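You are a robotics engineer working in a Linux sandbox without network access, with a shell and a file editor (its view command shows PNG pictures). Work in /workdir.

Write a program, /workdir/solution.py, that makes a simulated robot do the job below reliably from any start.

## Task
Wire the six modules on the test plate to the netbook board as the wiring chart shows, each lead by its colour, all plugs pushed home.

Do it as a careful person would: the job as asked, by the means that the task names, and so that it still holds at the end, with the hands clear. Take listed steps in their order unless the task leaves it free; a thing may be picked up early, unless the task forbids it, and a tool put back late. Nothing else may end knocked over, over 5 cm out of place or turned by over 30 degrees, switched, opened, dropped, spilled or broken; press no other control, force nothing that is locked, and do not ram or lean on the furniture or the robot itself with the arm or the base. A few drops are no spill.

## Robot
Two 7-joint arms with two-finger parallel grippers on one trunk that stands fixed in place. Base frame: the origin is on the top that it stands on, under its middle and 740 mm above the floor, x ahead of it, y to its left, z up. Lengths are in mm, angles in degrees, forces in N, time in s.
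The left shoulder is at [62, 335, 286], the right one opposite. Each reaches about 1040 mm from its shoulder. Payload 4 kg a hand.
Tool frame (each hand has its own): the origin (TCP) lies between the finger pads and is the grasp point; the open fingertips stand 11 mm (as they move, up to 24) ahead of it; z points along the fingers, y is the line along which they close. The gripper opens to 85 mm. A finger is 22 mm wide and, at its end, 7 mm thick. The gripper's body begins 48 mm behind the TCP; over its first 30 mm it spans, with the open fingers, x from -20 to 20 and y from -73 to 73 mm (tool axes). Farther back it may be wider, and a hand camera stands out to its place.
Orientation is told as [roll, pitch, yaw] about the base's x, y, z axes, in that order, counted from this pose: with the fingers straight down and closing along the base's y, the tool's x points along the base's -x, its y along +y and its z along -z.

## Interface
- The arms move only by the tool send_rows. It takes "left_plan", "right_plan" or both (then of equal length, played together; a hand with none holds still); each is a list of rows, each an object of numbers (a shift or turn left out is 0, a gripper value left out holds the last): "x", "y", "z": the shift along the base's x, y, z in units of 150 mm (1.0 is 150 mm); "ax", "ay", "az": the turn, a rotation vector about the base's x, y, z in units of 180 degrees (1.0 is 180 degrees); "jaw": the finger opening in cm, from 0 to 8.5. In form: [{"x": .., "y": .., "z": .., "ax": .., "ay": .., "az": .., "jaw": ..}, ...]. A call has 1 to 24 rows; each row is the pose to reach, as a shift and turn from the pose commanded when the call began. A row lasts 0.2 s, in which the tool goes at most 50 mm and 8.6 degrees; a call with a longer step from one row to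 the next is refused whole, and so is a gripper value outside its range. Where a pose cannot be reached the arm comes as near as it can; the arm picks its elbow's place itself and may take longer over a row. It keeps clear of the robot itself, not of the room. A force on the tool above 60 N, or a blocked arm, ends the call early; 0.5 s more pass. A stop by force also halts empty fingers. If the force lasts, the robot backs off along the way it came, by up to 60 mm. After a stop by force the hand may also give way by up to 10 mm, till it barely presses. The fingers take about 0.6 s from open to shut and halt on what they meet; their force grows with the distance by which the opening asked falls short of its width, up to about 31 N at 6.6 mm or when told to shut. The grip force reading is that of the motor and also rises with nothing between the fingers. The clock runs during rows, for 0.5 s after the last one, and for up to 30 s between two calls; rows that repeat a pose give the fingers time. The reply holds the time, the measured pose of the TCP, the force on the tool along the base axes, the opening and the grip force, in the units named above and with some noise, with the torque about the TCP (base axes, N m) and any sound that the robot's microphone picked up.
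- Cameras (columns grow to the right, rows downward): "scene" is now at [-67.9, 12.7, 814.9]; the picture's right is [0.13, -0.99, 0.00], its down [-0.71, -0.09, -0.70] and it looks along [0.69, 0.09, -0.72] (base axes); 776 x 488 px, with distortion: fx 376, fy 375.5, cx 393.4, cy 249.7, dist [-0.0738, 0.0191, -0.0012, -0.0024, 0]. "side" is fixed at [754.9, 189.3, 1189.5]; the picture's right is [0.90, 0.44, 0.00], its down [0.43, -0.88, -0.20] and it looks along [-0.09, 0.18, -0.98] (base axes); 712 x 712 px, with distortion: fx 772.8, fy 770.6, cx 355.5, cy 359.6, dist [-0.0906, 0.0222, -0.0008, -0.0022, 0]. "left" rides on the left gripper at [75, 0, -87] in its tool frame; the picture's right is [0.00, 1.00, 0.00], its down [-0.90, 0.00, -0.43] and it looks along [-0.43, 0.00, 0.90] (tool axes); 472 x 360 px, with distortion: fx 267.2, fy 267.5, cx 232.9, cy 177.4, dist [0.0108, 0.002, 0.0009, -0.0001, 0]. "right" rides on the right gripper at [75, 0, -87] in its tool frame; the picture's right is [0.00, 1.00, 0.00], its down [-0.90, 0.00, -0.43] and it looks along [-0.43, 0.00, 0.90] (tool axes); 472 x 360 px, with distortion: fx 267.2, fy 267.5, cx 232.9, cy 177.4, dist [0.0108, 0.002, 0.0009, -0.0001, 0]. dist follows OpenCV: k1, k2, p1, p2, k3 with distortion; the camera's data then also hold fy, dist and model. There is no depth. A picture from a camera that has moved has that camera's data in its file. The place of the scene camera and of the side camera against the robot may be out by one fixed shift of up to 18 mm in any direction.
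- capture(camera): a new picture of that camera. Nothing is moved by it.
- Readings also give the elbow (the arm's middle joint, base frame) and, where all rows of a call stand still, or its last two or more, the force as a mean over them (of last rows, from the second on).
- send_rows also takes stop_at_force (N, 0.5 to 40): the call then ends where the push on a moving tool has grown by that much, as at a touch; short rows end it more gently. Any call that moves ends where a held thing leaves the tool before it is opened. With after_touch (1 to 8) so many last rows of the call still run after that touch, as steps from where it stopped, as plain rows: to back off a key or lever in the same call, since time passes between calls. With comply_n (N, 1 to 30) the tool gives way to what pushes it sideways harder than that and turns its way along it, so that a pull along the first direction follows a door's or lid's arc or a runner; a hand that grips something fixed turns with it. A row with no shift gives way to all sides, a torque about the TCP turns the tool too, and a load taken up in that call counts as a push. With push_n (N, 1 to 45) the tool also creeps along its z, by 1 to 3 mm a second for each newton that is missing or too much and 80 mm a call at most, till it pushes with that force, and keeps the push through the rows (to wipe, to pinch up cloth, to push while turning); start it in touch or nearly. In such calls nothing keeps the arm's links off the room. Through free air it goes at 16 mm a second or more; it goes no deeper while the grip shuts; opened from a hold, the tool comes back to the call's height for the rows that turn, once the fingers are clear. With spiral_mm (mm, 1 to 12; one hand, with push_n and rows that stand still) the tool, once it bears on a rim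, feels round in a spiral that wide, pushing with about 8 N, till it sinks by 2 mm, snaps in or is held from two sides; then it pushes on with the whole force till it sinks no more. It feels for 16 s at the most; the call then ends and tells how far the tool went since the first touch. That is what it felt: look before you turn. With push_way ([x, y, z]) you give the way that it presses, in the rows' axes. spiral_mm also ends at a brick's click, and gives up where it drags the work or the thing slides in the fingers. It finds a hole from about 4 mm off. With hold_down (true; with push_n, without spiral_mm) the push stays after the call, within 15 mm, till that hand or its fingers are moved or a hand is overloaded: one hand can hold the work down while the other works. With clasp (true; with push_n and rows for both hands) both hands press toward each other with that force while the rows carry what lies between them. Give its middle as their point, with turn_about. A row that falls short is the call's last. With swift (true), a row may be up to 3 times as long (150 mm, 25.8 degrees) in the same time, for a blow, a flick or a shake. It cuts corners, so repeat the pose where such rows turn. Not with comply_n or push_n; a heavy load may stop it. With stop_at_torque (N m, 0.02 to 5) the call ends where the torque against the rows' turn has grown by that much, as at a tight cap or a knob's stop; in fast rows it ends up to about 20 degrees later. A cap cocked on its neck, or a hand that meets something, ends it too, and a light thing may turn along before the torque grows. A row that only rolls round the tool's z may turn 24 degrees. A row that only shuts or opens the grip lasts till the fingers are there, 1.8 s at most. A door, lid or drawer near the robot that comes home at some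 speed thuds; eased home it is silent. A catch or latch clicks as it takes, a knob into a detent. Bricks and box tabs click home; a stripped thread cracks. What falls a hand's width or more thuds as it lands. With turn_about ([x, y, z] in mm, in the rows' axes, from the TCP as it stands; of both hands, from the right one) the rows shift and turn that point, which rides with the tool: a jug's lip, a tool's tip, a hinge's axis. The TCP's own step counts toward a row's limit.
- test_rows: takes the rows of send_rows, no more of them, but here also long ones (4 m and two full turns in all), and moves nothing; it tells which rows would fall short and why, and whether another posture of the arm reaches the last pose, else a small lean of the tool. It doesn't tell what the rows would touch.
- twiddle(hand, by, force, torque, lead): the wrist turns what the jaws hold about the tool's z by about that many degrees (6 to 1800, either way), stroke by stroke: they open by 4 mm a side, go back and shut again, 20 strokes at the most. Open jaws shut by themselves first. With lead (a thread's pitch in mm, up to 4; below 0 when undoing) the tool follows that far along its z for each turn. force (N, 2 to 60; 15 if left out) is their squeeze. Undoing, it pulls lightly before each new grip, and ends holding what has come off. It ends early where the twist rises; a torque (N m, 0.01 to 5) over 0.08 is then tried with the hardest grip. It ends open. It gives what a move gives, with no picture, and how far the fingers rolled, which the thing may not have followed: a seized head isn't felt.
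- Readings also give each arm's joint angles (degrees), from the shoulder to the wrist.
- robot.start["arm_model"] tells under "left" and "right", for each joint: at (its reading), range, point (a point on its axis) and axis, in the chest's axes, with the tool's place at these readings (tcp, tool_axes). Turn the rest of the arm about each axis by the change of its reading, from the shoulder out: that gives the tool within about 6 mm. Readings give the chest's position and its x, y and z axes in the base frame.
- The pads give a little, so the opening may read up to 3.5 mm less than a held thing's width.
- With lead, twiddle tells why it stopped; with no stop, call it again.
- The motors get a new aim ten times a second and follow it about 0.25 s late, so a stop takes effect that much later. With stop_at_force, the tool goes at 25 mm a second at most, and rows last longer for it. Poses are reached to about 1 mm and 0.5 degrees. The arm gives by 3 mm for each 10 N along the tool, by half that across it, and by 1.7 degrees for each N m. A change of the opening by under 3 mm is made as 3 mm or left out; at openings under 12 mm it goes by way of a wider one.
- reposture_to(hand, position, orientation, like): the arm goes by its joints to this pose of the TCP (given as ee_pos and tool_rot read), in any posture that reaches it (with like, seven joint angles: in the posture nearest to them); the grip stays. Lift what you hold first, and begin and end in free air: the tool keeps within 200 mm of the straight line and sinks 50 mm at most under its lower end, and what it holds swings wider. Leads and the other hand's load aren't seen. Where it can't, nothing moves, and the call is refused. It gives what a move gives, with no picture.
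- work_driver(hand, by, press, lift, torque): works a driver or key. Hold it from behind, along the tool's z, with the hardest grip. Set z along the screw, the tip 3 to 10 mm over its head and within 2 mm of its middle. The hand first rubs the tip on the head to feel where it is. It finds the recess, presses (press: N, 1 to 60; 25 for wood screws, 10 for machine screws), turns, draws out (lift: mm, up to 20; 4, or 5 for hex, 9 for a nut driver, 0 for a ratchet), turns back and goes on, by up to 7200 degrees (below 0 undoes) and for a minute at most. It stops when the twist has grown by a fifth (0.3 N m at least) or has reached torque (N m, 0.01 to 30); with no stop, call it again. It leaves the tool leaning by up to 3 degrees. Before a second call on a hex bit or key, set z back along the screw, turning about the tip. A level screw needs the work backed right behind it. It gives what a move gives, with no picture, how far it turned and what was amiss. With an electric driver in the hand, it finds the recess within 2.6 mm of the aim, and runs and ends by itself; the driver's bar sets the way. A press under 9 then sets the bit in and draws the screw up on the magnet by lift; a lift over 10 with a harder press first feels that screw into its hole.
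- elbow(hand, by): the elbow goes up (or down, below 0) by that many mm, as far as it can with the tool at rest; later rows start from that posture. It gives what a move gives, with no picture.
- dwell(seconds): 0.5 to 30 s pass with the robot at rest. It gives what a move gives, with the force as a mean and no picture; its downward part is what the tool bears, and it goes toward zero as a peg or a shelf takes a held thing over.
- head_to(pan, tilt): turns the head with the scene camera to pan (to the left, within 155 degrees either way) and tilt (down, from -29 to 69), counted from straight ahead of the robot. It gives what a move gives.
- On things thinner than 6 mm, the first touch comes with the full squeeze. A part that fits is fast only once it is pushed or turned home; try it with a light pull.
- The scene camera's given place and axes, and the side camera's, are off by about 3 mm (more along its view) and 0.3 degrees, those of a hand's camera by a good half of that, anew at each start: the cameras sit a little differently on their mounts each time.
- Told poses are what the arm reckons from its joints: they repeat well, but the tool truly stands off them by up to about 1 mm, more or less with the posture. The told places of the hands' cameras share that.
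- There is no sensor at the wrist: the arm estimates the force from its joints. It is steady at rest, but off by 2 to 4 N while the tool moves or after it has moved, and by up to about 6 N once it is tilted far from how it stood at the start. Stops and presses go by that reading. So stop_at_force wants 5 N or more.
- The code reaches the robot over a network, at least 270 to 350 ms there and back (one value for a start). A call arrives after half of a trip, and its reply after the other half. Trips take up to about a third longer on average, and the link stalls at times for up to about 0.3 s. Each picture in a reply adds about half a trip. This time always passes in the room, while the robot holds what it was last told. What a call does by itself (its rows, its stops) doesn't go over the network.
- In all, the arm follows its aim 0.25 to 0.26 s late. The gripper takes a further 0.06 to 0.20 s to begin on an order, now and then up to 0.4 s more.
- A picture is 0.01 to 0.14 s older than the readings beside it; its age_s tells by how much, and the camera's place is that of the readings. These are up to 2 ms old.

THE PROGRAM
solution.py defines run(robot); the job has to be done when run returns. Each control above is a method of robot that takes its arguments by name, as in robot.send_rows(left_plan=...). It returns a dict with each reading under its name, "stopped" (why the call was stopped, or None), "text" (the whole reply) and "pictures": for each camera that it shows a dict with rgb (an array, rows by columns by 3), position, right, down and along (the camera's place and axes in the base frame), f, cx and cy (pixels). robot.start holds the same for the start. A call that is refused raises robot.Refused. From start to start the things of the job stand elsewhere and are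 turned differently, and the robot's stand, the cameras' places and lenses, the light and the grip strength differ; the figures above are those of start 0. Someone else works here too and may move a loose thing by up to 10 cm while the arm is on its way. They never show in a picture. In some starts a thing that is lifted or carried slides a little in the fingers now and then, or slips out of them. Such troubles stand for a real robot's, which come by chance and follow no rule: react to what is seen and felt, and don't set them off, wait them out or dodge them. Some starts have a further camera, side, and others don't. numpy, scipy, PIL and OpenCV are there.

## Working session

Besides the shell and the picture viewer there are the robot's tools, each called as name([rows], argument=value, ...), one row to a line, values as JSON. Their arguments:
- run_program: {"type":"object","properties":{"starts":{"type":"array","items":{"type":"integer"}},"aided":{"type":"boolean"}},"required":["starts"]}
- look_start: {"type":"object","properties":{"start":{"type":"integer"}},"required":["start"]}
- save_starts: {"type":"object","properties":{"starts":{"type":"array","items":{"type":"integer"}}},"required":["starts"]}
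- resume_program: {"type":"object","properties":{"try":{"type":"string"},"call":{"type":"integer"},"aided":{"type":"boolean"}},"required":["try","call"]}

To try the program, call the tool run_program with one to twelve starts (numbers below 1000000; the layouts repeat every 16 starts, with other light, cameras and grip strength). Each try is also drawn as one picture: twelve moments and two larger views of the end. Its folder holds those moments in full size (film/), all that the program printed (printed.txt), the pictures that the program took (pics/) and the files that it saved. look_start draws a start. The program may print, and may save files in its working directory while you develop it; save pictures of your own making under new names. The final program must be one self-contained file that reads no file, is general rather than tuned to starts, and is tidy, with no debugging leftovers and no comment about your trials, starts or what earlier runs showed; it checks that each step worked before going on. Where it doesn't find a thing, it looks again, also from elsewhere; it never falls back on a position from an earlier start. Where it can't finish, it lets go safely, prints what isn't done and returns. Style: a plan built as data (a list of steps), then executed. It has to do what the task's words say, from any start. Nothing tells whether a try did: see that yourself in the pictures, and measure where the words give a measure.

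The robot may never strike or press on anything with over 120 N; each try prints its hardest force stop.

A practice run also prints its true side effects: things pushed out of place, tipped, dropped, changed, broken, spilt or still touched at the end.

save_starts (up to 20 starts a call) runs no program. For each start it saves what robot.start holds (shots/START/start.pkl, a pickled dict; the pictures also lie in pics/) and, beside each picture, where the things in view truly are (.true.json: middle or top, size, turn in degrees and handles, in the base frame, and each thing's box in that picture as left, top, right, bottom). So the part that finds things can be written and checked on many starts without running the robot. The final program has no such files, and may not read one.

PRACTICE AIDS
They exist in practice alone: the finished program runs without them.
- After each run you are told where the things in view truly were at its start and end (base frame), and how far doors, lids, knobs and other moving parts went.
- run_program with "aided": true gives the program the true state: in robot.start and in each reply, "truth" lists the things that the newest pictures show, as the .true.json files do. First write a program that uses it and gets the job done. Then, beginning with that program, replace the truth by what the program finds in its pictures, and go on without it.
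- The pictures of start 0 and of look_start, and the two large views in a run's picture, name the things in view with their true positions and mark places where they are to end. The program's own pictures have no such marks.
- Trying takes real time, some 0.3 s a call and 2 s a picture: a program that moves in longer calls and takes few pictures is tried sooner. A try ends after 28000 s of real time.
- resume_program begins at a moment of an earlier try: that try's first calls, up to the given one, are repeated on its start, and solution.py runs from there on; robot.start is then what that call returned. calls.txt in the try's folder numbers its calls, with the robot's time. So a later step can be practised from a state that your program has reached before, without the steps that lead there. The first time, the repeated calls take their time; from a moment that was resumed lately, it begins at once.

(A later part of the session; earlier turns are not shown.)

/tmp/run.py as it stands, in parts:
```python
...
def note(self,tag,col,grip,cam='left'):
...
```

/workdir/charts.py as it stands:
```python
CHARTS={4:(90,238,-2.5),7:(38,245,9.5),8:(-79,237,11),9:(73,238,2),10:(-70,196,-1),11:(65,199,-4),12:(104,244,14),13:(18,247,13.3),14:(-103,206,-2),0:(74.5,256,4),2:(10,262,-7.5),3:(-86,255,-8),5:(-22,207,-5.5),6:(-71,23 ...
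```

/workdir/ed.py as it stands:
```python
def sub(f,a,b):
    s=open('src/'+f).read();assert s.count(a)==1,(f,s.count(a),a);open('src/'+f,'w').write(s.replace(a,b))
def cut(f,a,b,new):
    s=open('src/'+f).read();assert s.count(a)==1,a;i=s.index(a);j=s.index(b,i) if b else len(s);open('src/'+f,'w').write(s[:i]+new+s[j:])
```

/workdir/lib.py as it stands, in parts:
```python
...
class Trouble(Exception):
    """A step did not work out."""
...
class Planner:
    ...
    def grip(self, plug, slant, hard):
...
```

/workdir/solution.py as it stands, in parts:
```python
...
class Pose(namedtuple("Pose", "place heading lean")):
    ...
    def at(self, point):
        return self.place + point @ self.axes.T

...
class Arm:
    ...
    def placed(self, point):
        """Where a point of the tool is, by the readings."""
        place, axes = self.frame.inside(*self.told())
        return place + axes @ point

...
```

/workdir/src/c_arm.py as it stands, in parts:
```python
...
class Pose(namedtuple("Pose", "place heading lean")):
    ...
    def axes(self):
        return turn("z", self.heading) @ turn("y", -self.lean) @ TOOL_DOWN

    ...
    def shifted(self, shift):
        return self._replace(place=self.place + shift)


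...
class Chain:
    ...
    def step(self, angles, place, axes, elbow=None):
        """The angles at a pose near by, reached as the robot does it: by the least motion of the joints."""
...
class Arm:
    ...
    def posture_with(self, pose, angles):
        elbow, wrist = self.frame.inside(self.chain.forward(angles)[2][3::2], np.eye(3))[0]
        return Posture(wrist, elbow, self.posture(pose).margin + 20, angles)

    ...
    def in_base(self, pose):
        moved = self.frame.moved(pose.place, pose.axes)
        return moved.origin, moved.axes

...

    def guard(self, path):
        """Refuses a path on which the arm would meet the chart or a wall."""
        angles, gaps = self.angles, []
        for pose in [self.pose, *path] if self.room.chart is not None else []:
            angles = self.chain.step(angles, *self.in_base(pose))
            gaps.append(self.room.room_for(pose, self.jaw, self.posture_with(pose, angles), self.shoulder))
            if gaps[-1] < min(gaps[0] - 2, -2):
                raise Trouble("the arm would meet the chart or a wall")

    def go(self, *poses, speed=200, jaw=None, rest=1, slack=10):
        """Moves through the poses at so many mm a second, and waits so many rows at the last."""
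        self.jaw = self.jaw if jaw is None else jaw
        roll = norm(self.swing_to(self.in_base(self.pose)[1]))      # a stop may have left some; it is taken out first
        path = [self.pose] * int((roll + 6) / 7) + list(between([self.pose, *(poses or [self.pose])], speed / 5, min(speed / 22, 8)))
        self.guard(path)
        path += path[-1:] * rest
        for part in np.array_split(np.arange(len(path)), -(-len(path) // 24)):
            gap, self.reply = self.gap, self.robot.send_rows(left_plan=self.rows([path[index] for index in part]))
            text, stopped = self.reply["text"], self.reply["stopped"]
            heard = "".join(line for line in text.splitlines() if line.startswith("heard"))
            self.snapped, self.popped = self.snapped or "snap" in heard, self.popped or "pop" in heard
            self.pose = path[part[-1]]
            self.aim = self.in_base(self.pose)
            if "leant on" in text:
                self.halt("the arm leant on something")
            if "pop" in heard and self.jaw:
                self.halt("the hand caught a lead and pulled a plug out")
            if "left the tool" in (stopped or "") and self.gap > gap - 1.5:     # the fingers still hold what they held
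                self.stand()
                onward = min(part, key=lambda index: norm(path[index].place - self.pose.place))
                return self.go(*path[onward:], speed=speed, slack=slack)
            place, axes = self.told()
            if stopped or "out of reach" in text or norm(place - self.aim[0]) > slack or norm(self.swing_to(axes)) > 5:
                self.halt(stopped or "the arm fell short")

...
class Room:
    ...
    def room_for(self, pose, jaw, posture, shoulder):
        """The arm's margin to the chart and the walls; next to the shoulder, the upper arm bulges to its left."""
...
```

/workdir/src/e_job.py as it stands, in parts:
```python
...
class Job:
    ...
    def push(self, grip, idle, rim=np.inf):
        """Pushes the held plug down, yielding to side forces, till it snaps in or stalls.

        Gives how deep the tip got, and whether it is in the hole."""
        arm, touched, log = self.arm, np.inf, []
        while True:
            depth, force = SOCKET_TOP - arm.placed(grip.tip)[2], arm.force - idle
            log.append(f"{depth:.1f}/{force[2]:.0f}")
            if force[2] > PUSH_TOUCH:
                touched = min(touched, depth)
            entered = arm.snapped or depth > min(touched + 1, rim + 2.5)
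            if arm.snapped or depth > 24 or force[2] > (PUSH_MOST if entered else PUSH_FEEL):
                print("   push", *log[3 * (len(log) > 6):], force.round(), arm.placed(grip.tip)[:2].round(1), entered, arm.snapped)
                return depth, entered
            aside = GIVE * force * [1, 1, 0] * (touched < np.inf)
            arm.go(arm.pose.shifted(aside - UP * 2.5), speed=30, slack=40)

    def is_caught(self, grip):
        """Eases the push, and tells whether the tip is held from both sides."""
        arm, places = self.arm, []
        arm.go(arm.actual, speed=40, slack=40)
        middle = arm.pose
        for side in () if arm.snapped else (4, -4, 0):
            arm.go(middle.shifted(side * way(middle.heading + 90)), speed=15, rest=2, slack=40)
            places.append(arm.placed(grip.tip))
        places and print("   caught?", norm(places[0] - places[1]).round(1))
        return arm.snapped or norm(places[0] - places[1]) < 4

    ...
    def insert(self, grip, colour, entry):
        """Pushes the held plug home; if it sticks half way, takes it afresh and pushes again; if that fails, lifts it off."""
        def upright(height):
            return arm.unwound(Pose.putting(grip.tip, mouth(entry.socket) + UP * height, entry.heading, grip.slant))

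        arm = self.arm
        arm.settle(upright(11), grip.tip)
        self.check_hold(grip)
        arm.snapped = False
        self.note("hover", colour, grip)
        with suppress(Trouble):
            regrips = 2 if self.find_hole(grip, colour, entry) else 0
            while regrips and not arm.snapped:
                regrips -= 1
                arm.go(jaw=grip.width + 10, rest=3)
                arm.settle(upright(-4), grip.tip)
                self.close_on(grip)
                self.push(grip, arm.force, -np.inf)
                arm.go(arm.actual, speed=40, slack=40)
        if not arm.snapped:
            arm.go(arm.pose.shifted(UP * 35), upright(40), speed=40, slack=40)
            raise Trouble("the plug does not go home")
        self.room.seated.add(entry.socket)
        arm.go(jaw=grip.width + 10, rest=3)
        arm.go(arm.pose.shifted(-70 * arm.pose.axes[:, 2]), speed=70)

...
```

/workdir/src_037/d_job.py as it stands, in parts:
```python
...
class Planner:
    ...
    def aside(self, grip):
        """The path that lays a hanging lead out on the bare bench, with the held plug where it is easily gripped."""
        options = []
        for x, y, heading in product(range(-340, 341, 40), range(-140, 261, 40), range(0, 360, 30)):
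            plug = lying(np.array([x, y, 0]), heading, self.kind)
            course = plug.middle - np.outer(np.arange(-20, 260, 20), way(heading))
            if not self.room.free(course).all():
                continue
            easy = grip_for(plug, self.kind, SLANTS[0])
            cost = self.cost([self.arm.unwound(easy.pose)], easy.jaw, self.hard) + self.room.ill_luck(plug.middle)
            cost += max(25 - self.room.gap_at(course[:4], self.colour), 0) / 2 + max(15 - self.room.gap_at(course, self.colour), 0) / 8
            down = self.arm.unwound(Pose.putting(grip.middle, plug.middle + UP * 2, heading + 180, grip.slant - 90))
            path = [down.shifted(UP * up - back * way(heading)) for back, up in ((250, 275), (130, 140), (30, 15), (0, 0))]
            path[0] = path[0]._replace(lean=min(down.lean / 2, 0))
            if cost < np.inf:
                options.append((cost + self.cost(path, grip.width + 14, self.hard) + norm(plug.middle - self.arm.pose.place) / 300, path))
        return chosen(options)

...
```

```bash
cd /workdir; cat src/a_base.py src/b_see.py
```

```text
"""Wire the six modules of the test plate to the netbook board, as the wiring chart shows.

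The left arm does the work. It finds the plate, reads the chart, and then, lead by lead, picks
one plug up with the fingers slanted along it, lays the other end on a free part of the bench,
pushes the first plug home, and does the same with the second.

Lengths are in mm and angles in degrees. Unless said otherwise, places are in the plate's frame:
the origin is on the bench under the plate's middle, x runs from CAMERA to FAN, y toward the chart.
"""
from collections import namedtuple
from contextlib import contextmanager, suppress
from copy import copy
from functools import lru_cache
from itertools import islice, permutations, product

import cv2
import numpy as np
from scipy.optimize import least_squares
from scipy.spatial.transform import Rotation

# ---------------------------------------------------------------- the parts

Socket = namedtuple("Socket", "x y kind")
MODULES = {
    "CAMERA": Socket(-100, 72, "flat"), "FAN": Socket(100, 72, "barrel"),
    "SPEAKER": Socket(-100, 0, "jack"), "DRIVE": Socket(100, 0, "flat"),
    "TOUCHPAD": Socket(-100, -72, "flat"), "CHARGER": Socket(100, -72, "barrel"),
}
BOARD = {
    "A": Socket(-32, 58, "barrel"), "B": Socket(32, 58, "barrel"),
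    "C": Socket(-32, 0, "flat"), "D": Socket(32, 0, "flat"),
    "E": Socket(-32, -58, "jack"), "F": Socket(32, -58, "flat"),
}
SOCKETS = {**MODULES, **BOARD}
SOCKET_TOP = 30.4
PLATE_HALF, PLATE_TOP = (170, 115), 9
BOARD_HALF, BOARD_TOP = (49, 86), 14
BENCH = (-385, 415, -203, 500)      # the free top round the plate: left, right, front, back

Shape = namedtuple("Shape", "wide thick tip bevel")
SHAPES = {"flat": Shape(17, 9, 9, 0.8), "barrel": Shape(11, 11, 10, 2.0), "jack": Shape(11, 11, 14, 2.0)}
BODY, RELIEF, CABLE = 26, 10, 215   # lengths of a plug's body, of its strain relief and of a cable
SEATED = 42.0                       # height of the body's middle when a plug is home

HUES = {"red": 0, "orange": 23, "yellow": 47, "green": 137, "blue": 222}
COLOURS = list(HUES) + ["white"]
MISFIT_MOST = 0.33                  # of a plug's model to a picture of it

CHART_SIZE, CHART_LEAN = (420, 300), 60
CHART_SCALE, CHART_MIDDLE = 1.1, 130    # the chart draws the sockets to this scale, this far up

UP = np.array([0.0, 0.0, 1.0])
TOOL_DOWN = np.diag([-1.0, 1.0, -1.0])
CAMERA_PLACE = np.array([75.0, 0.0, -87.0])
CAMERA_AXIS = np.array([-0.431, 0.0, 0.902])


class Trouble(Exception):
    """A step did not work out."""


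# ---------------------------------------------------------------- geometry

def turn(axis, degrees):
    c, s = np.cos(np.radians(degrees)), np.sin(np.radians(degrees))
    if axis == "x":
        return np.array([[1, 0, 0], [0, c, -s], [0, s, c]])
    if axis == "y":
        return np.array([[c, 0, s], [0, 1, 0], [-s, 0, c]])
    return np.array([[c, -s, 0], [s, c, 0], [0, 0, 1]])


def way(heading):
    return turn("z", heading)[:, 0]


def bearing(vector):
    return np.degrees(np.arctan2(vector[1], vector[0]))


def wrap(degrees):
    return (degrees + 180) % 360 - 180


def norm(vector):
    return np.linalg.norm(vector, axis=-1)


def mouth(name):
    return np.array([SOCKETS[name].x, SOCKETS[name].y, SOCKET_TOP])


def ground(place):
    """The height of what a thing lies on: the board, the plate or the bench."""
    levels = (BOARD_HALF, BOARD_TOP), (PLATE_HALF, PLATE_TOP)
    return next((top for half, top in levels if (abs(place[:2]) < half).all()), 0)


class Frame:
    """A frame that stands in the robot's base frame."""

    def __init__(self, origin=(0, 0, 0), axes=np.eye(3)):
        self.origin, self.axes = np.array(origin, float), np.array(axes)

    def inside(self, place, axes):
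        return (np.asarray(place, float) - self.origin) @ self.axes, self.axes.T @ axes

    def moved(self, shift, axes):
        return Frame(self.origin + self.axes @ shift, self.axes @ axes)


class Plug(namedtuple("Plug", "middle heading pitch roll")):
    """A loose plug: its body's middle, where its tip points, how far that dips, and its roll."""

    @property
    def axes(self):
        return turn("z", self.heading) @ turn("y", self.pitch) @ turn("x", self.roll)


# ---------------------------------------------------------------- seeing

class View:
    """A white-balanced picture with its camera's pose in a given frame."""

    def __init__(self, picture, frame, mount=np.zeros(6), on_hand=True):
        self.picture, self.on_hand = picture, on_hand
        rgb = picture["rgb"].astype(np.float32) + 2
        burnt = np.clip((rgb - 247) / 7, 0, 1)
        lit = rgb[burnt.max(-1) == 0][::5]
        lit = lit[lit.sum(1) >= np.median(lit.sum(1))]
        rgb /= np.median(lit / lit.mean(1, keepdims=True), 0)
        rgb += burnt * (rgb.max(-1, keepdims=True) - rgb)
        rgb[..., 0] += 0.3 * burnt[..., 0] * (rgb[..., 0] - rgb[..., 2])       # burnt-out orange would pass for yellow
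        self.rgb = rgb
        self.focal = np.array([picture["f"], picture.get("fy", picture["f"])])
        self.centre = np.array([picture["cx"], picture["cy"]])
        self.dist = np.array(picture.get("dist", np.zeros(5)), float)
        self.settle(frame, mount)

    def settle(self, frame, mount):
        """Sets the camera's pose; mount is its shift and turn against the told pose."""
        told = np.array([self.picture[key] for key in ("right", "down", "along")], float).T
        told = Rotation.from_matrix(told).as_matrix()
        self.place, self.axes = frame.inside(
            self.picture["position"] + told @ mount[:3],
            told @ Rotation.from_rotvec(mount[3:], degrees=True).as_matrix())

    def rays(self, points):
        local = (np.asarray(points, float) - self.place) @ self.axes
        return local[..., :2] / np.maximum(local[..., 2:], 1)

    def project(self, points):
        x, y = np.moveaxis(np.clip(self.rays(points), -1.5, 1.5), -1, 0)
        k1, k2, p1, p2, k3 = self.dist
        r2 = x * x + y * y
        radial = 1 + r2 * (k1 + r2 * (k2 + r2 * k3))
        bent = [x * radial + 2 * p1 * x * y + p2 * (r2 + 2 * x * x),
                y * radial + 2 * p2 * x * y + p1 * (r2 + 2 * y * y)]
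        return np.stack(bent, -1) * self.focal + self.centre

    def shows(self, points):
        """Which points lie in the picture and clear of the open fingers."""
        pixels, rays = self.project(points), self.rays(points)
        shown = ((pixels > 2) & (pixels < np.array(self.rgb.shape[1::-1]) - 3)).all(-1)
        if self.on_hand:
            shown &= (rays[..., 1] < 0.12) | ((abs(rays[..., 0]) < 0.3) & (rays[..., 1] < 0.6))
        return shown

    def sample(self, points):
        pixels = self.project(points).astype(np.float32)
        return cv2.remap(self.rgb, pixels[..., 0], pixels[..., 1], cv2.INTER_LINEAR,
                         borderMode=cv2.BORDER_REPLICATE)


def level_grid(middle, half, step, height):
    """Points of a level patch; rows run along y and columns along x."""
    xs, ys = (m + np.arange(-round(h / step), round(h / step) + 1) * step
              for m, h in zip(middle, np.broadcast_to(half, 2)))
    x, y = np.meshgrid(xs, ys)
    return np.stack([x, y, np.full(x.shape, float(height))], -1)


def hue_share(rgb, colour):
    """How far each pixel is of a lead's hue, from 0 to 1."""
    hue, saturation, _ = np.moveaxis(cv2.cvtColor(np.maximum(rgb, 1), cv2.COLOR_RGB2HSV), -1, 0)
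    tolerance, full = (22, 0.45) if colour in ("green", "blue") else (12, 0.6)
    near = np.clip((tolerance - abs(wrap(hue - HUES[colour]))) / 4 + 0.5, 0, 1)
    return (near * np.clip((saturation - 0.08) / (full - 0.08), 0, 1)).astype(np.float32)


def greyness(rgb):
    return np.clip((rgb.min(-1) / np.maximum(rgb.max(-1), 1) - 0.8) / 0.1, 0, 1)


def colour_share(rgb, colour, faintest=0.14):
    """How much of each pixel of a patch at 1 mm a pixel is a lead; white is what outshines the grey round it."""
    light = cv2.GaussianBlur(rgb.mean(-1), (0, 0), 0.7)
    levels = np.clip(light, 20, 255).astype(np.uint8)
    brightest = cv2.dilate(cv2.medianBlur(levels, 49), np.ones((49, 49)))
    ground = cv2.medianBlur(np.where(levels < 0.55 * brightest, brightest, levels), 49)
    if colour == "white":
        strength, least = cv2.dilate(np.maximum(light / ground - 1.02, 0) * greyness(rgb), disc(3)), faintest
    else:
        strength, least = np.ptp(rgb, axis=-1) / ground * np.minimum(3 * hue_share(rgb, colour), 1), 0.35
    strongest = cv2.dilate(cv2.blur(strength, (3, 3)), np.ones((17, 17)))
    return np.minimum(strength / np.maximum(0.85 * strongest, least), 1).astype(np.float32)


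def find_board(view, middle, half):
    """The plate's frame in the view's, roughly, from the green board and the copper block on it."""
    def outline(heading):
        x, y, _ = np.moveaxis(abs(level_grid((0, 0), 136, 4, 0) @ turn("z", heading)), -1, 0)
        inner = (x < 48) & (y < 83)
        border = (x < 75) & (y < 110) & ~inner
        return (inner / inner.sum() - border / border.sum()).astype(np.float32)

    grid = level_grid(middle, half, 4, 14)
    rgb, shown = view.sample(grid), view.shows(grid)
    green = hue_share(rgb, "green") * shown * (rgb.mean(-1) < 0.75 * np.median(rgb.mean(-1)[shown]))
    scores = ((cv2.filter2D(green.astype(np.float32), -1, outline(heading)), heading) for heading in range(0, 180, 3))
    score, heading = max(scores, key=lambda pair: pair[0].max())
    if score.max() < 0.2:
        raise Trouble("the board is not seen")
    place = grid.reshape(-1, 3)[score.argmax()] * [1, 1, 0]
    copper = [hue_share(view.sample(level_grid(place + 30 * way(heading + side), 12, 2, 20)), "orange").mean()
              for side in (90, -90)]
    return place, turn("z", heading + (180 if copper[1] > copper[0] else 0))


def find_rim(view, name, place, slack):
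    """Where the bright rim of a socket's mouth is on the level of place, or None."""
    step, kind = 0.25, SOCKETS[name].kind
    x, y, _ = np.moveaxis(level_grid((0, 0), 9, step, 0), -1, 0)
    if kind == "flat":
        off = np.maximum(abs(x) - 6.9, abs(y) - 3.1)
    else:
        off = np.hypot(x, y) - (3.6 if kind == "barrel" else 2.6)
    grid = level_grid(place, 9 + slack, step, place[2])
    if not view.shows(grid[::8, ::8]).all():
        return None
    match = cv2.matchTemplate(view.sample(grid).mean(-1), np.exp(-off ** 2 / 0.7).astype(np.float32),
                              cv2.TM_CCOEFF_NORMED)
    _, best, _, (col, row) = cv2.minMaxLoc(match)
    if best < 0.55 or min(col, row) == 0 or max(col, row) == len(match) - 1:
        return None
    peak = [index + 0.5 * (a - c) / (a - 2 * b + c) - len(match) // 2
            for index, (a, b, c) in ((col, match[row, col - 1:col + 2]), (row, match[row - 1:row + 2, col]))]
    return place + np.append(peak, 0) * step


def is_bare(view, name):
    """Whether a socket shows the dark top behind its mouth, which a plug would hide; None if the view cannot tell."""
    x, y, z = view.place - mouth(name)
    strip = level_grid(mouth(name)[:2] - 7 * np.array([x / 2 / np.hypot(x, y), np.sign(y)]), (3, 1.5), 0.5, SOCKET_TOP)
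    if abs(y) < 0.25 * z or np.hypot(x, y) > 0.9 * z or not view.shows(strip).all():
        return None
    top, plate = view.sample(strip), np.median(view.sample(level_grid((0, 0), (150, 100), 5, PLATE_TOP)).mean(-1))
    return np.median(top.mean(-1)) < 0.72 * plate and np.median(np.ptp(top, axis=-1) / (top.mean(-1) + 15)) < 0.14


def register(views, frame):
    """Fits the plate's frame and the hand camera's mount to the sockets seen in the views."""
    def unpack(x):
        return frame.moved(x[:3], Rotation.from_rotvec(x[3:6], degrees=True).as_matrix()), x[6:]

    def misfit(x):
        for view in views:
            view.settle(*unpack(x))
        errors = [view.project(mouth(name)) - pixel for view, name, pixel in seen]
        return np.concatenate(errors + [x[3:5] * 3, x[6:9] * 0.1, x[9:]])

    x = np.zeros(12)
    for slack in (9, 4, 2):
        seen = [(view, name, view.project(rim)) for view in views for name in SOCKETS
                for rim in [find_rim(view, name, mouth(name), slack)] if rim is not None]
        if len(seen) < 4 * len(views):
            raise Trouble("the sockets are not seen")
        x = least_squares(misfit, x, loss="cauchy", f_scale=slack / 4).x
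        error = np.median(abs(misfit(x)[:2 * len(seen)]))
    if error > 0.6:
        raise Trouble("the sockets do not fit the plate")
    return unpack(x)


def chart_points(chart, across, up):
    """Points on the chart, which is given by the middle of its lower edge and its heading."""
    x, y, heading = chart
    slope = way(heading + 90) * np.cos(np.radians(CHART_LEAN)) + UP * np.sin(np.radians(CHART_LEAN))
    return np.array([x, y, 0]) + np.multiply.outer(across, way(heading)) + np.multiply.outer(up, slope)


def read_chart(view):
    """Where the chart stands and the wiring that it shows: {colour: (module, board socket)}."""
    drawn = np.array([socket[:2] for socket in SOCKETS.values()]) * CHART_SCALE + [0, CHART_MIDDLE]

    def around(radius):
        ring = np.array([way(angle)[:2] for angle in range(0, 360, 10)])
        return drawn[:, None] + radius * ring / abs(ring).max(1, keepdims=True)

    def darkness(chart, blur):
        inner, outer = (chart_points(chart, *np.moveaxis(around(r), -1, 0)) for r in (10, 17 + 4 * blur))
        inner, outer = (view.project(points).astype(np.float32) for points in (inner, outer))
        inner, outer = (cv2.remap(light[blur], p[..., 0], p[..., 1], cv2.INTER_LINEAR,
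                                  borderMode=cv2.BORDER_REPLICATE).mean(1) for p in (inner, outer))
        return (outer - inner) / (outer + inner)

    light = {blur: cv2.GaussianBlur(view.rgb.max(-1), (0, 0), blur) for blur in (1, 4)}
    guesses = product(range(-180, 181, 12), range(150, 381, 12), range(-24, 25, 8))
    chart = np.array(max(guesses, key=lambda guess: darkness(guess, 4).mean()), float)
    for blur, step in ((4, 5), (4, 3), (1, 2), (1, 1), (1, 0.5)):
        guesses = chart + np.array(list(product(range(-2, 3), repeat=3))) * [step, step, step / 2]
        chart = max(guesses, key=lambda guess: darkness(guess, blur).mean())
    if np.sort(darkness(chart, 1))[1] < 0.25:
        raise Trouble("the chart is not seen")

    rings = np.stack([view.sample(chart_points(chart, *np.moveaxis(around(r), -1, 0))) for r in (17, 20)])
    paper = np.median(rings.max(-1), axis=(0, 2))[:, None]
    shares = {colour: np.min([hue_share(ring, colour) for ring in rings], 0) for colour in HUES}
    shares["green"] *= (rings.max(-1) < 0.9 * paper).all(0)
    shares["white"] = np.min(np.clip(rings.min(-1) / paper - 0.9, 0, 0.2) * 5 * greyness(rings), 0)
    score = {(name, colour): np.sort(share[index])[-2:].mean()
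             for colour, share in shares.items() for index, name in enumerate(SOCKETS)}
    modules, board = (max(permutations(group), key=lambda order: sum(map(score.get, zip(order, COLOURS))))
                      for group in (MODULES, BOARD))
    if any(SOCKETS[a].kind != SOCKETS[b].kind for a, b in zip(modules, board)):
        raise Trouble("the chart is not legible")
    return chart, dict(zip(COLOURS, zip(modules, board)))


def disc(diameter):
    return cv2.getStructuringElement(cv2.MORPH_ELLIPSE, (diameter, diameter))


def anywhere(points):
    return np.ones(points.shape[:-1], bool)


def spot_plugs(views, colour, kind, middle, half, heights, allowed):
    """The plugs of a colour that the views agree on, roughly, the clearest first."""
    def mean_share(place, heading, along, across):
        points = place + np.array([(x, y, 0) for x in along for y in across]) @ turn("z", heading).T
        cells = (points - grid[0, 0]).astype(np.float32)[None]
        return cv2.remap(share, cells[..., 0], cells[..., 1], cv2.INTER_LINEAR).mean()

    found = []
    for height in heights:
        grid = level_grid(middle, half, 1, height)
        shown = np.array([view.shows(grid) for view in views])
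        shares = np.array([colour_share(view.sample(grid), colour) for view in views])
        share = (np.where(shown, shares, 1).min(0) * shown.any(0) * allowed(grid)).astype(np.float32)
        thick = cv2.morphologyEx((share > 0.5).astype(np.uint8), cv2.MORPH_CLOSE, disc(3 if colour == "white" else 5))
        count, labels, stats, _ = cv2.connectedComponentsWithStats(cv2.morphologyEx(thick, cv2.MORPH_OPEN, disc(9)))
        for label in range(1, count):
            if not 110 < stats[label, cv2.CC_STAT_AREA] < 900:
                continue
            points = grid[labels == label]
            place = points.mean(0)
            spread, axes = np.linalg.eigh(np.cov(points[:, :2].T))
            width, length = np.sqrt(12 * spread)
            cable = {heading: max(mean_share(place, heading, range(-28, -15), [y]) for y in range(-4, 5))
                     - mean_share(place, heading, range(24, 31), range(-2, 3))
                     for heading in (bearing(axes[:, 1]), bearing(-axes[:, 1]))}
            heading = max(cable, key=cable.get)
            on_edge = kind == "flat" and width < 13.5
            wanted = SHAPES[kind].thick if on_edge else SHAPES[kind].wide
            score = cable[heading] - abs(length - BODY - 2) / 20 - abs(width - wanted - 1) / 10
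            if score > 0.1:
                found.append((score, Plug(place, heading, 0, 90 * on_edge)))
    plugs = []
    for _, plug in sorted(found, key=lambda pair: -pair[0]):
        if all(norm((plug.middle - other.middle)[:2]) > 20 for other in plugs):
            plugs.append(plug)
    return plugs


def plug_parts(kind, roll):
    """The corners of a plug's body, upper face, strain relief and tip, in the plug's own axes."""
    wide, thick, tip, bevel = SHAPES[kind]
    section = [(a * (wide / 2 - bevel * k), b * (thick / 2 - bevel * (1 - k)))
               for a, b, k in product((-1, 1), (-1, 1), (0, 1))]
    body = np.array([(end * BODY / 2, y, z) for end in (-1, 1) for y, z in section])
    face = body[np.argsort(body @ turn("x", 90 * round(roll / 90))[2])[-4:]]
    rim = np.array([way(angle)[:2] for angle in range(0, 360, 45)])
    relief = [(x, *(radius * point)) for x, radius in ((-BODY / 2, 3.2), (-BODY / 2 - RELIEF, 2.2)) for point in rim]
    metal = rim * (2.3 if kind == "barrel" else 1.6)
    if kind == "flat":
        metal = list(product((-6, 6), (-2.2, 2.2)))
    return body, face, np.array(relief), np.array([(BODY / 2 + x, *point) for x in (0, tip) for point in metal])


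def outside_of(corners, pixels):
    """How far pixels lie outside the convex outline of some corners; negative inside."""
    hull = corners[cv2.convexHull(corners.astype(np.float32), returnPoints=False)[:, 0]]
    normals = (np.roll(hull, -1, 0) - hull) @ np.array([[0, -1], [1, 0]])
    normals /= np.maximum(norm(normals), 1e-6)[:, None]
    return (pixels @ normals.T - (hull * normals).sum(1)).max(1)


def fit_plug(views, colour, kind, guess, firmness=(0, 0.02, 0.02)):
    """Fits a shaded model of a plug to the views; firmness holds its height, pitch and roll to the guess.

    Returns the plug and the share of the pictures' contrast that the model leaves unexplained."""
    parts = plug_parts(kind, guess.roll)

    def distances(view, x, pixels):
        plug = Plug(x[:3], *x[3:])
        corners = view.project(plug.middle + np.vstack(parts) @ plug.axes.T)
        return [outside_of(part, pixels) for part in np.split(corners, np.cumsum([len(p) for p in parts[:-1]]))]

    def evidence(view, x, band):
        reach = int(30 * view.focal[0] / norm(view.place - x[:3]))
        cols, rows = (np.arange(max(int(m) - reach, 0), min(int(m) + reach, size))
                      for m, size in zip(view.project(x[:3]), view.rgb.shape[1::-1]))
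        if min(len(cols), len(rows)) < reach:
            raise Trouble("the plug is at the edge of the picture")
        rgb = view.rgb[np.ix_(rows, cols)]
        pixels = np.stack(np.meshgrid(cols, rows), -1).reshape(-1, 2)
        light = rgb.mean(-1, keepdims=True)
        strange = light[..., 0] < 0.35 * np.median(light)
        if colour != "white":
            strange &= hue_share(rgb, colour) < 0.5
        for other in set(HUES) - {colour}:
            strange |= cv2.dilate(hue_share(rgb, other), np.ones((3, 3))) > 0.4
        usable = (distances(view, x, pixels)[0] < band) & ~strange.ravel()
        if usable.sum() < 100:
            raise Trouble("the plug is hidden")
        values = (rgb - 0.7 * light * (colour != "white")).reshape(-1, 3)[usable]
        return pixels[usable], values / values.std(0).max()

    def misfit(x):
        errors = []
        for view, (pixels, values) in zip(views, shown):
            offs = distances(view, x, pixels)
            body, face, relief, tip = (0.5 - 0.5 * np.tanh(off / soft) for off in offs)
            layers = [np.exp(-np.maximum(offs[0], 0) / 4), relief, tip, np.ones(len(pixels))]
            layers = np.array([body, face] + [layer * (1 - body) for layer in layers]).T
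            shades = np.linalg.solve(layers.T @ layers + 1e-3 * np.eye(6), layers.T @ values)
            errors.append((layers @ shades - values).ravel())
        return np.concatenate(errors + [(x - start)[[2, 4, 5]] * firmness * 10])

    x = start = np.array([*guess.middle, guess.heading, guess.pitch, guess.roll], float)
    for band, soft in ((8, 2.5), (6, 1.5), (5, 1.2)):
        shown = [evidence(view, x, band) for view in views]
        for _ in range(6):
            errors = misfit(x)
            slopes = np.array([misfit(x + 0.2 * unit) - errors for unit in np.eye(6)]).T / 0.2
            weights = 1 / (1 + (errors / 0.6) ** 2)
            weights[-3:] = 1
            normal = slopes.T @ (slopes * weights[:, None]) + 0.02 * np.eye(6)
            x = x - np.clip(1.3 * np.linalg.solve(normal, slopes.T @ (errors * weights)), -3, 3)
    return Plug(x[:3], *x[3:]), (misfit(x)[:-3] ** 2).sum() / sum(v.var(0).sum() * len(v) for _, v in shown)


def is_plug(view, colour, kind, guess):
    """Whether what a view shows at a place is shaped like a plug."""
    with suppress(Trouble):
        return fit_plug([view], colour, kind, guess, (0.3, 0.05, 0.05))[1] < MISFIT_MOST
    return False
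```

```bash
cd /workdir; cat sim.py | head -120; cat /tmp/sa.txt /tmp/sb.txt
```

```text
# offline dry run of the planning and routing over the layouts, with stand-ins for vision and contact
from fake import *
import sys,time,traceback,io,contextlib
exec(open('dev.py').read());VERB[0]=0
Job.note=lambda *a,**k:None
from charts import *
LAY=pickle.load(open('layouts.pkl','rb'))
class Sim(Job):
    def view_from(s,pose): s.travel(pose,jaw=85)
    def check_hold(s,g): pass
    def holds(s,g): return s.arm.jaw==0
    def insert(s,g,c,e):
        LAND[0]=LAST[0];return Job.insert(s,g,c,e)
    def note_leads(s,*a): s.room.lying={c:np.vstack([balls_at(np.linspace(v[0].middle,v[1].middle,40)*[1,1,.4],2)]+[balls_at([p.middle+way(p.heading)*k for k in (-8,0,8)],SHAPES[s.kind(c)].wide/2) for p in v]) for c,v in s.plugs.items() if len(v)==2}
    def measure(s,plug,colour,grip):
        for p in s.close_poses(plug,grip): s.view_from(p)
        return plug
    def grasp(s,grip):
        s.travel(grip.pose.shifted(UP*30),jaw=grip.jaw,speed=120);s.arm.go(grip.pose,speed=70);s.arm.jaw=0
    def push(s,grip,idle,rim=0): s.arm.go(s.arm.pose.shifted(-UP*20));s.arm.snapped=True;return 9,True
    def find_hole(s,*a):
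        if FAILS and FAILS.pop(): s.arm.go(s.arm.pose.shifted(-UP*12));return False
        return Job.find_hole(s,*a)
    def set_down(s,grip,pose): Job.set_down(s,grip,pose);DOWN[0]=pose.at(grip.middle),pose.heading+180;print('DOWN',DOWN[0][0].round(),round(DOWN[0][1]%360))
    def close_on(s,grip): s.arm.jaw=0
import lib,os
FAILS=[];DOWN=[None];MISS=os.environ.get('MISS');lib.is_plug=lambda *a:True
def dumping(name):
    f=getattr(Job,name)
    def g(s,*a,**k):
        a_=s.arm;r=s.robot;st=pickle.dumps((name,a,dict(r.__dict__,log=[],start={k:v for k,v in r.start.items() if k!='pictures'}),{k:v for k,v in a_.__dict__.items() if k not in('robot',)},s.room))
        try: return f(s,*a,**k)
        except Trouble:
            open(f'/tmp/nw_{name}_{CUR[0]}_{r.t:.0f}.pkl','wb').write(st);raise
    setattr(Sim,name,g)
CUR=[''];dumping('carry');dumping('bring_over')
LAND=[0];LAST=[0];_l=lib.landing
def ld(lay): LAST[0]=_l(lay);return LAST[0]
lib.landing=ld;lib.is_bare=lambda *a:False
ASIDE=[];UNPLUG=os.environ.get('UNPLUG')
def one(n,seed):
    CUR[0]=f'{seed}_{n}';rng=np.random.default_rng(seed*100+n);r=Fake(n);J=Sim(r);J.plate_known=True;arm=J.arm;arm.use_frame(Frame((624.49,394.13,-.2),turn('z',45.06)))
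    J.room.wiring={'red': ('CHARGER', 'B'), 'orange': ('DRIVE', 'F'), 'yellow': ('FAN', 'A'), 'green': ('SPEAKER', 'E'), 'blue': ('TOUCHPAD', 'C'), 'white': ('CAMERA','D')}
    J.plugs={c:[lying(a,bearing(a-b),J.kind(c)),lying(b,bearing(b-a),J.kind(c))] for c,(a,b) in LAY[n].items()}
    tips=np.array([p.middle+way(p.heading)*20 for v in J.plugs.values() for p in v])
    while 1:
        J.room.chart=np.array([rng.uniform(-90,110),rng.uniform(184,300),rng.uniform(-15,15)])
        if J.room.chart_gap(tips).min()>5 and J.room.chart[1]-abs(np.sin(np.radians(J.room.chart[2])))*210>165: break
    if seed==0 and n in CHARTS: J.room.chart=np.array(CHARTS[n])+rng.normal(0,[2,2,.3])
    lib.spot_plugs=lambda v,c,k,m,h,*a:[p for p in J.plugs[c] if (abs(p.middle-m)[:2]<h).all()]
    arm.go(arm.pose.shifted(UP * max(320 - arm.pose.place[2], 0)));arm.go(arm.unwound(Pose(np.array([-30, 20, 320]), 270, -10)));J.recentre();J.note_leads()
    print('chart',J.room.chart.round())
    plan=wiring_plan(J);ASIDE.append("".join(x.arguments[0][0] for x in plan))
    while plan:
        step=next((x for x in plan if x.ready(J,*x.arguments)),None)
        if step is None: ASIDE.append('notready');step=plan[0]
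        elif step is not plan[0]: ASIDE.append('later:'+plan[0].arguments[0])
        plan.remove(step);col=step.arguments[0];J.room.failures.clear()
        print('==',col)
        FAILS[:]=[1]*bool(MISS)
        for k in range(4):
            DOWN[0]=None
            try: J.first_end(col);break
            except Trouble as e:
                if DOWN[0] is None or k==3: raise
                'home' in str(e) or ASIDE.append(col+':'+str(e)[:12]);J.plugs[col]=[lying(*DOWN[0],J.kind(col))];J.recover()
        FAILS[:]=[1]*bool(MISS)
        if UNPLUG: J.lay_anew(col,J.seated_ends(col)[0]);J.room.failures=[];J.seated_ends(col) or print("ASIDE AFTER UNPLUG")
        for k in range(3):
            p=LAND[0];J.plugs[col]=[lying(p.middle+rng.normal(0,6,3),p.heading+rng.normal(0,8),J.kind(col))];J.note_leads()
            try: J.second_end(col);break
            except Trouble as e:
                if 'anew' not in str(e) and 'home' not in str(e) or k==2: raise
                'home' in str(e) or ASIDE.append('anew:'+col);J.recover()
    J.inspect();J.recover()
    return r.t
if __name__=='__main__':
  seed=int(sys.argv[1])
  for n in map(int,sys.argv[2:]):
    f=io.StringIO();t=time.time()
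    try:
        with contextlib.redirect_stdout(f): T=one(n,seed)
        res=f'ok {T:.0f}s cpu {time.time()-t:.0f} {ASIDE}';ASIDE.clear()
    except Exception as e:
        res='FAIL '+repr(e)+' '+' < '.join(f'{x.name}:{x.lineno}' for x in traceback.extract_tb(e.__traceback__)[::-1][:4])
    L=[l for l in f.getvalue().split('\n') if 'dev' not in l and l]
    open(f'/tmp/sim{n}{MISS or ""}.txt','w').write(f.getvalue())
    print(n,res,'' if res[0]=='o' else L[0]+' '+[l for l in L if '==' in l][-1]+L[-1][:120],flush=True)
6 ok 471s cpu 182 ['bwogry'] 
10 FAIL Trouble('the arm would meet the chart or a wall') guard:695 < go:702 < go:8 < insert:1478 chart [-68. 198.  -1.] == white   laid r 191.0 skew 0 slant 38 Entry(socket='CAMERA', heading=270)
12 ok 476s cpu 198 ['bwogry', 'bwogry'] 
7 ok 1161s cpu 320 ['bwogry'] 
```

```bash
cd /workdir; cat > /tmp/p.py <<'EOF'
from ed import *
cut('c_arm.py','    def guard(self, path):','    def go(self','''    def room_along(self, path):
        """The arm's margins to the chart and the walls, where it stands and along a path."""
        angles, gaps = self.angles, []
        for pose in [self.pose, *path]:
            angles = self.chain.step(angles, *self.in_base(pose))
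            gaps.append(self.room.room_for(pose, self.jaw, self.posture_with(pose, angles), self.shoulder))
        return gaps

    def guard(self, path):
        gaps = self.room_along(path) if self.room.chart is not None else [0]
        if min(gaps) < min(gaps[0] - 2, -2):
            raise Trouble("the arm would meet the chart or a wall")

''')
sub('e_job.py','''        arm.go(jaw=grip.width + 10, rest=3)
        arm.go(arm.pose.shifted(-70 * arm.pose.axes[:, 2]), speed=70)
''','''        self.withdraw(grip)

    def withdraw(self, grip):
        """Opens the fingers and draws them back along their length; more upright, if the chart is behind the hand."""
        arm = self.arm
        arm.go(jaw=grip.width + 10, rest=3)
        along, steep = (arm.pose.shifted(-70 * arm.pose._replace(lean=lean).axes[:, 2]) for lean in (arm.pose.lean, 22))
        arm.go(along if arm.room_along([along])[-1] > 4 else steep, speed=70)
''')
EOF
python3 /tmp/p.py; cat ed.py; sed -n '/def room_along/,/def go/p' src/c_arm.py; cat /tmp/sa.txt /tmp/sb.txt
```

```text
def sub(f,a,b):
    s=open('src/'+f).read();assert s.count(a)==1,(f,s.count(a),a);open('src/'+f,'w').write(s.replace(a,b))
def cut(f,a,b,new):
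    s=open('src/'+f).read();assert s.count(a)==1,a;i=s.index(a);j=s.index(b,i) if b else len(s);open('src/'+f,'w').write(s[:i]+new+s[j:])
    def room_along(self, path):
        """The arm's margins to the chart and the walls, where it stands and along a path."""
        angles, gaps = self.angles, []
        for pose in [self.pose, *path]:
            angles = self.chain.step(angles, *self.in_base(pose))
            gaps.append(self.room.room_for(pose, self.jaw, self.posture_with(pose, angles), self.shoulder))
        return gaps

    def guard(self, path):
        gaps = self.room_along(path) if self.room.chart is not None else [0]
        if min(gaps) < min(gaps[0] - 2, -2):
            raise Trouble("the arm would meet the chart or a wall")

    def go(self, *poses, speed=200, jaw=None, rest=1, slack=10):
6 ok 471s cpu 182 ['bwogry'] 
10 FAIL Trouble('the arm would meet the chart or a wall') guard:695 < go:702 < go:8 < insert:1478 chart [-68. 198.  -1.] == white   laid r 191.0 skew 0 slant 38 Entry(socket='CAMERA', heading=270)
12 ok 476s cpu 198 ['bwogry', 'bwogry'] 
7 ok 1161s cpu 320 ['bwogry'] 
```

```bash
cd /workdir; pkill -f sim.py; cat > /tmp/p.py <<'EOF'
from ed import *
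import re
sub('d_job.py','product(range(-340, 341, 40), range(-140, 261, 40), range(0, 360, 30))','product((-340, -300, -260, -220, 220, 260, 300, 340), range(-140, 261, 40), range(0, 360, 30))')
s=open('src/e_job.py').read()
out=[]
for l in s.split('\n'):
    t=l.strip()
    if t.startswith(('print("   ','self.note(','places and print','log.append')): print('drop',t[:90]);continue
    out.append(l)
open('src/e_job.py','w').write('\n'.join(out))
sub('e_job.py','arm, touched, log = self.arm, np.inf, []','arm, touched = self.arm, np.inf')
EOF
python3 /tmp/p.py; grep -n "print" src/*.py; cat build.sh smoke.py fi.py; cat lg.sh
```

```text
drop print("   fit", colour, plug.middle.round(1), np.round(plug[1:], 1), round(misfit, 3))
drop log.append(f"{depth:.1f}/{force[2]:.0f}")
drop print("   push", *log[3 * (len(log) > 6):], force.round(), arm.placed(grip.tip)[:2].round(
drop places and print("   caught?", norm(places[0] - places[1]).round(1))
drop self.note("hover", colour, grip)
drop print("   aside", path[-1])
drop print("   ", lay)
drop print("   grip skew", round(wrap(grip.pose.heading - plug.heading - 180)), "slant", grip.s
drop self.note("picked", colour, grip)
drop print("   lay anew")
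drop print("   laid r", norm((plug.middle - mouth(first))[:2]).round(), "skew", round(wrap(grip
drop self.note("picked", colour, grip)
drop print("   votes", name, votes) if votes.count(False) < 2 or True in votes else None
src/f_run.py:37:            print(f"Trying to {step.words}: {trouble}")
src/f_run.py:57:            print(f"Not done: could not {step.words}; nothing is wired.")
src/f_run.py:67:            print(f"Not done: the {colour} lead is not in {socket}.")
#!/bin/bash
# build.sh [extra run file]: lib.py = all parts; solution.py = parts + extra
cd /workdir; cat src/[a-f]_*.py > lib.py; cat lib.py $1 > solution.py
# runs solution.run against the fake robot; pictures come from the nearest recorded view of an earlier run
import fake,solution,glob,json,cv2,numpy as np,os,sys,tempfile
RUN=os.path.abspath('runs/030_start105');P=[(json.load(open(f)),f[:-4]+'png') for f in sorted(glob.glob(RUN+'/pics/*_left.json'))]
class R(fake.Fake):
    n=0
    def capture(s,camera):
        s.n+=1
        if s.n>int(sys.argv[1]): raise KeyboardInterrupt
        c=s.p+s.R@solution.CAMERA_PLACE;a=s.R@solution.CAMERA_AXIS
        d,f=min(P,key=lambda x:np.linalg.norm(x[0]['position']-c)+200*np.linalg.norm(x[0]['along']-a)+200*np.linalg.norm(x[0]['right']-s.R[:,1]))
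        return {'pictures':{'left':dict(d,rgb=cv2.imread(f)[...,::-1])}}
r=R(9);os.chdir(tempfile.mkdtemp());out=sys.stdout
try: solution.run(r)
except KeyboardInterrupt: pass
sys.stdout=out
if os.path.exists('log.txt'): print(open('log.txt').read()[-1500:])
print(os.listdir('.'))
import sys,glob,re
for f in sorted(glob.glob(f'runs/{sys.argv[1]}_*/log.txt')):
    L=open(f).read().split('\n');F=dict(re.findall(r"'(\w+)': np.str_\('(\w+)'\)",L[0]));cur=None;T={}
    for l in L:
        m=re.match(r'== wire the (\w+)',l)
        if m: cur=m[1];T.setdefault(cur,[])
        elif l.startswith('INJECT pivot'): T[cur].append(l.split()[-1])
        elif l.startswith('INJECT'): T[cur].append('DROP')
        elif l.startswith('Trying to wire'):
            w=l.split(': ',1)[1]
            k={'not in the fing':'miss','laid elsewhere':'aside','injected':'','leant':'LEANT','not shaped':'shape','not where':'gone','no clear':'way','laid out anew':'anew','not go home':'STUCK','put back':'back','no room':'room','no plug of':'none','fell short':'SHORT','stopped':'STOP','pulled a plug':'POP'}
            T[cur].append(next((v for a,v in k.items() if a in w),w[:20]))
    bad={l.split()[3] for l in L if l.startswith('Not done')}
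    print(f[14:17])
    for c,t in T.items():
        t=[x for x in t if x];print('  ','FAIL' if c in bad else '    ',c[:3],F.get(c,''),' '.join(t[:12]),'...' if len(t)>12 else '')
#!/bin/bash
# lg.sh RUN FROM TO : short log
sed -n "/$2/,/$3/p" runs/$1*/log.txt | grep -v "^Trying" | grep -v "^   at hover" | sed -e 's/^   push .* \(\S*\/\S* \S*\/\S*\) \[/   push ..\1 [/' | sed -e 's/ < wire < carry_out//' | cut -c1-210
```

```bash
cd /workdir; cat >> dev.py <<'EOF'
# ---- prints
def _after(cls,name,f):
    g=getattr(cls,name)
    def h(self,*a,**k):
        r=g(self,*a,**k);f(self,r,*a);return r
    setattr(cls,name,h)
def _before(cls,name,f):
    g=getattr(cls,name)
    def h(self,*a,**k):
        f(self,*a);return g(self,*a,**k)
    setattr(cls,name,h)
_fit=fit_plug
def fit_plug(views,colour,*a):
    p,m=_fit(views,colour,*a);print('   fit',len(views),colour,p.middle.round(1),np.round(p[1:],1),round(m,3));return p,m
_after(Job,'push',lambda s,r,grip,idle,*a:print('   push',round(r[0],1),(s.arm.force-idle).round(),s.arm.placed(grip.tip)[:2].round(1),r[1],s.arm.snapped))
_after(Job,'is_caught',lambda s,r,*a:s.arm.snapped or print('   caught?',r))
_before(Job,'grasp',lambda s,g:print('   grip at',g.pose.at(g.middle).round(),'h',round(g.pose.heading),'slant',g.slant,'jaw',round(g.jaw),'t',s.arm.reply['clock']))
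_before(Job,'insert',lambda s,g,c,e:print('   insert',e,'t',s.arm.reply['clock'],'gap',s.arm.gap))
_before(Job,'lay_anew',lambda s,*a:print('   lay anew'))
_after(Planner,'aside',lambda s,r,*a:print('   aside',r[-1]))
_before(Job,'carry',lambda s,t,p:print('   carry to',p[0].place.round(),round(p[0].heading)))
_bare=is_bare
def is_bare(view,name):
    r=_bare(view,name)
    if r: print('   BARE',name)
    return r
EOF
./build.sh /dev/null; python3 -m pyflakes solution.py 2>&1 | head; wc solution.py; cp solution.py clean_now.py; OMP_NUM_THREADS=1 python3 smoke.py 17 | tail -5
export OMP_NUM_THREADS=1; nohup python3 sim.py 0 10 8 0 1 2 3 4 5 > /tmp/sa.txt 2>&1 &
nohup python3 sim.py 0 7 9 11 13 14 15 > /tmp/sb.txt 2>&1 &
sleep 1; echo
```

```text
python3.13: No module named pyflakes
 1739 10522 88034 solution.py
      dev 2.0 at z 226.0
      dev 3.0 at z 226.0
      dev 6.0 at z 204.0
      dev 5.0 at z 204.0
[]
```

```bash
cd /workdir; ls runs | tail -30 | tr '\n' ' '
```

```text
032_start222 032_start223 033_start221 034_start212 034_start221 035_start298 035_start299 035_start300 035_start301 035_start302 035_start303 035_start304 035_start305 035_start306 035_start307 035_start308 035_start309 036_start306 037_start400 037_start401 037_start403 037_start405 037_start406 037_start407 037_start408 037_start409 037_start410 037_start411 037_start412 037_start415 
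```

```bash
sleep 570; cat /tmp/sa.txt /tmp/sb.txt | cut -c1-260
```

```text
10 FAIL Trouble('the arm would meet the chart or a wall') guard:699 < go:706 < go:8 < steer:652 chart [-68. 198.  -1.] == green   carry to [-300. -161.  305.] 270
8 ok 475s cpu 229 ['bwogry', 'bwogry'] 
0 ok 459s cpu 180 ['bwogry'] 
7 ok 485s cpu 185 ['bwogry'] 
9 ok 480s cpu 197 ['bwogry'] 
11 ok 478s cpu 173 ['bwogry'] 
```

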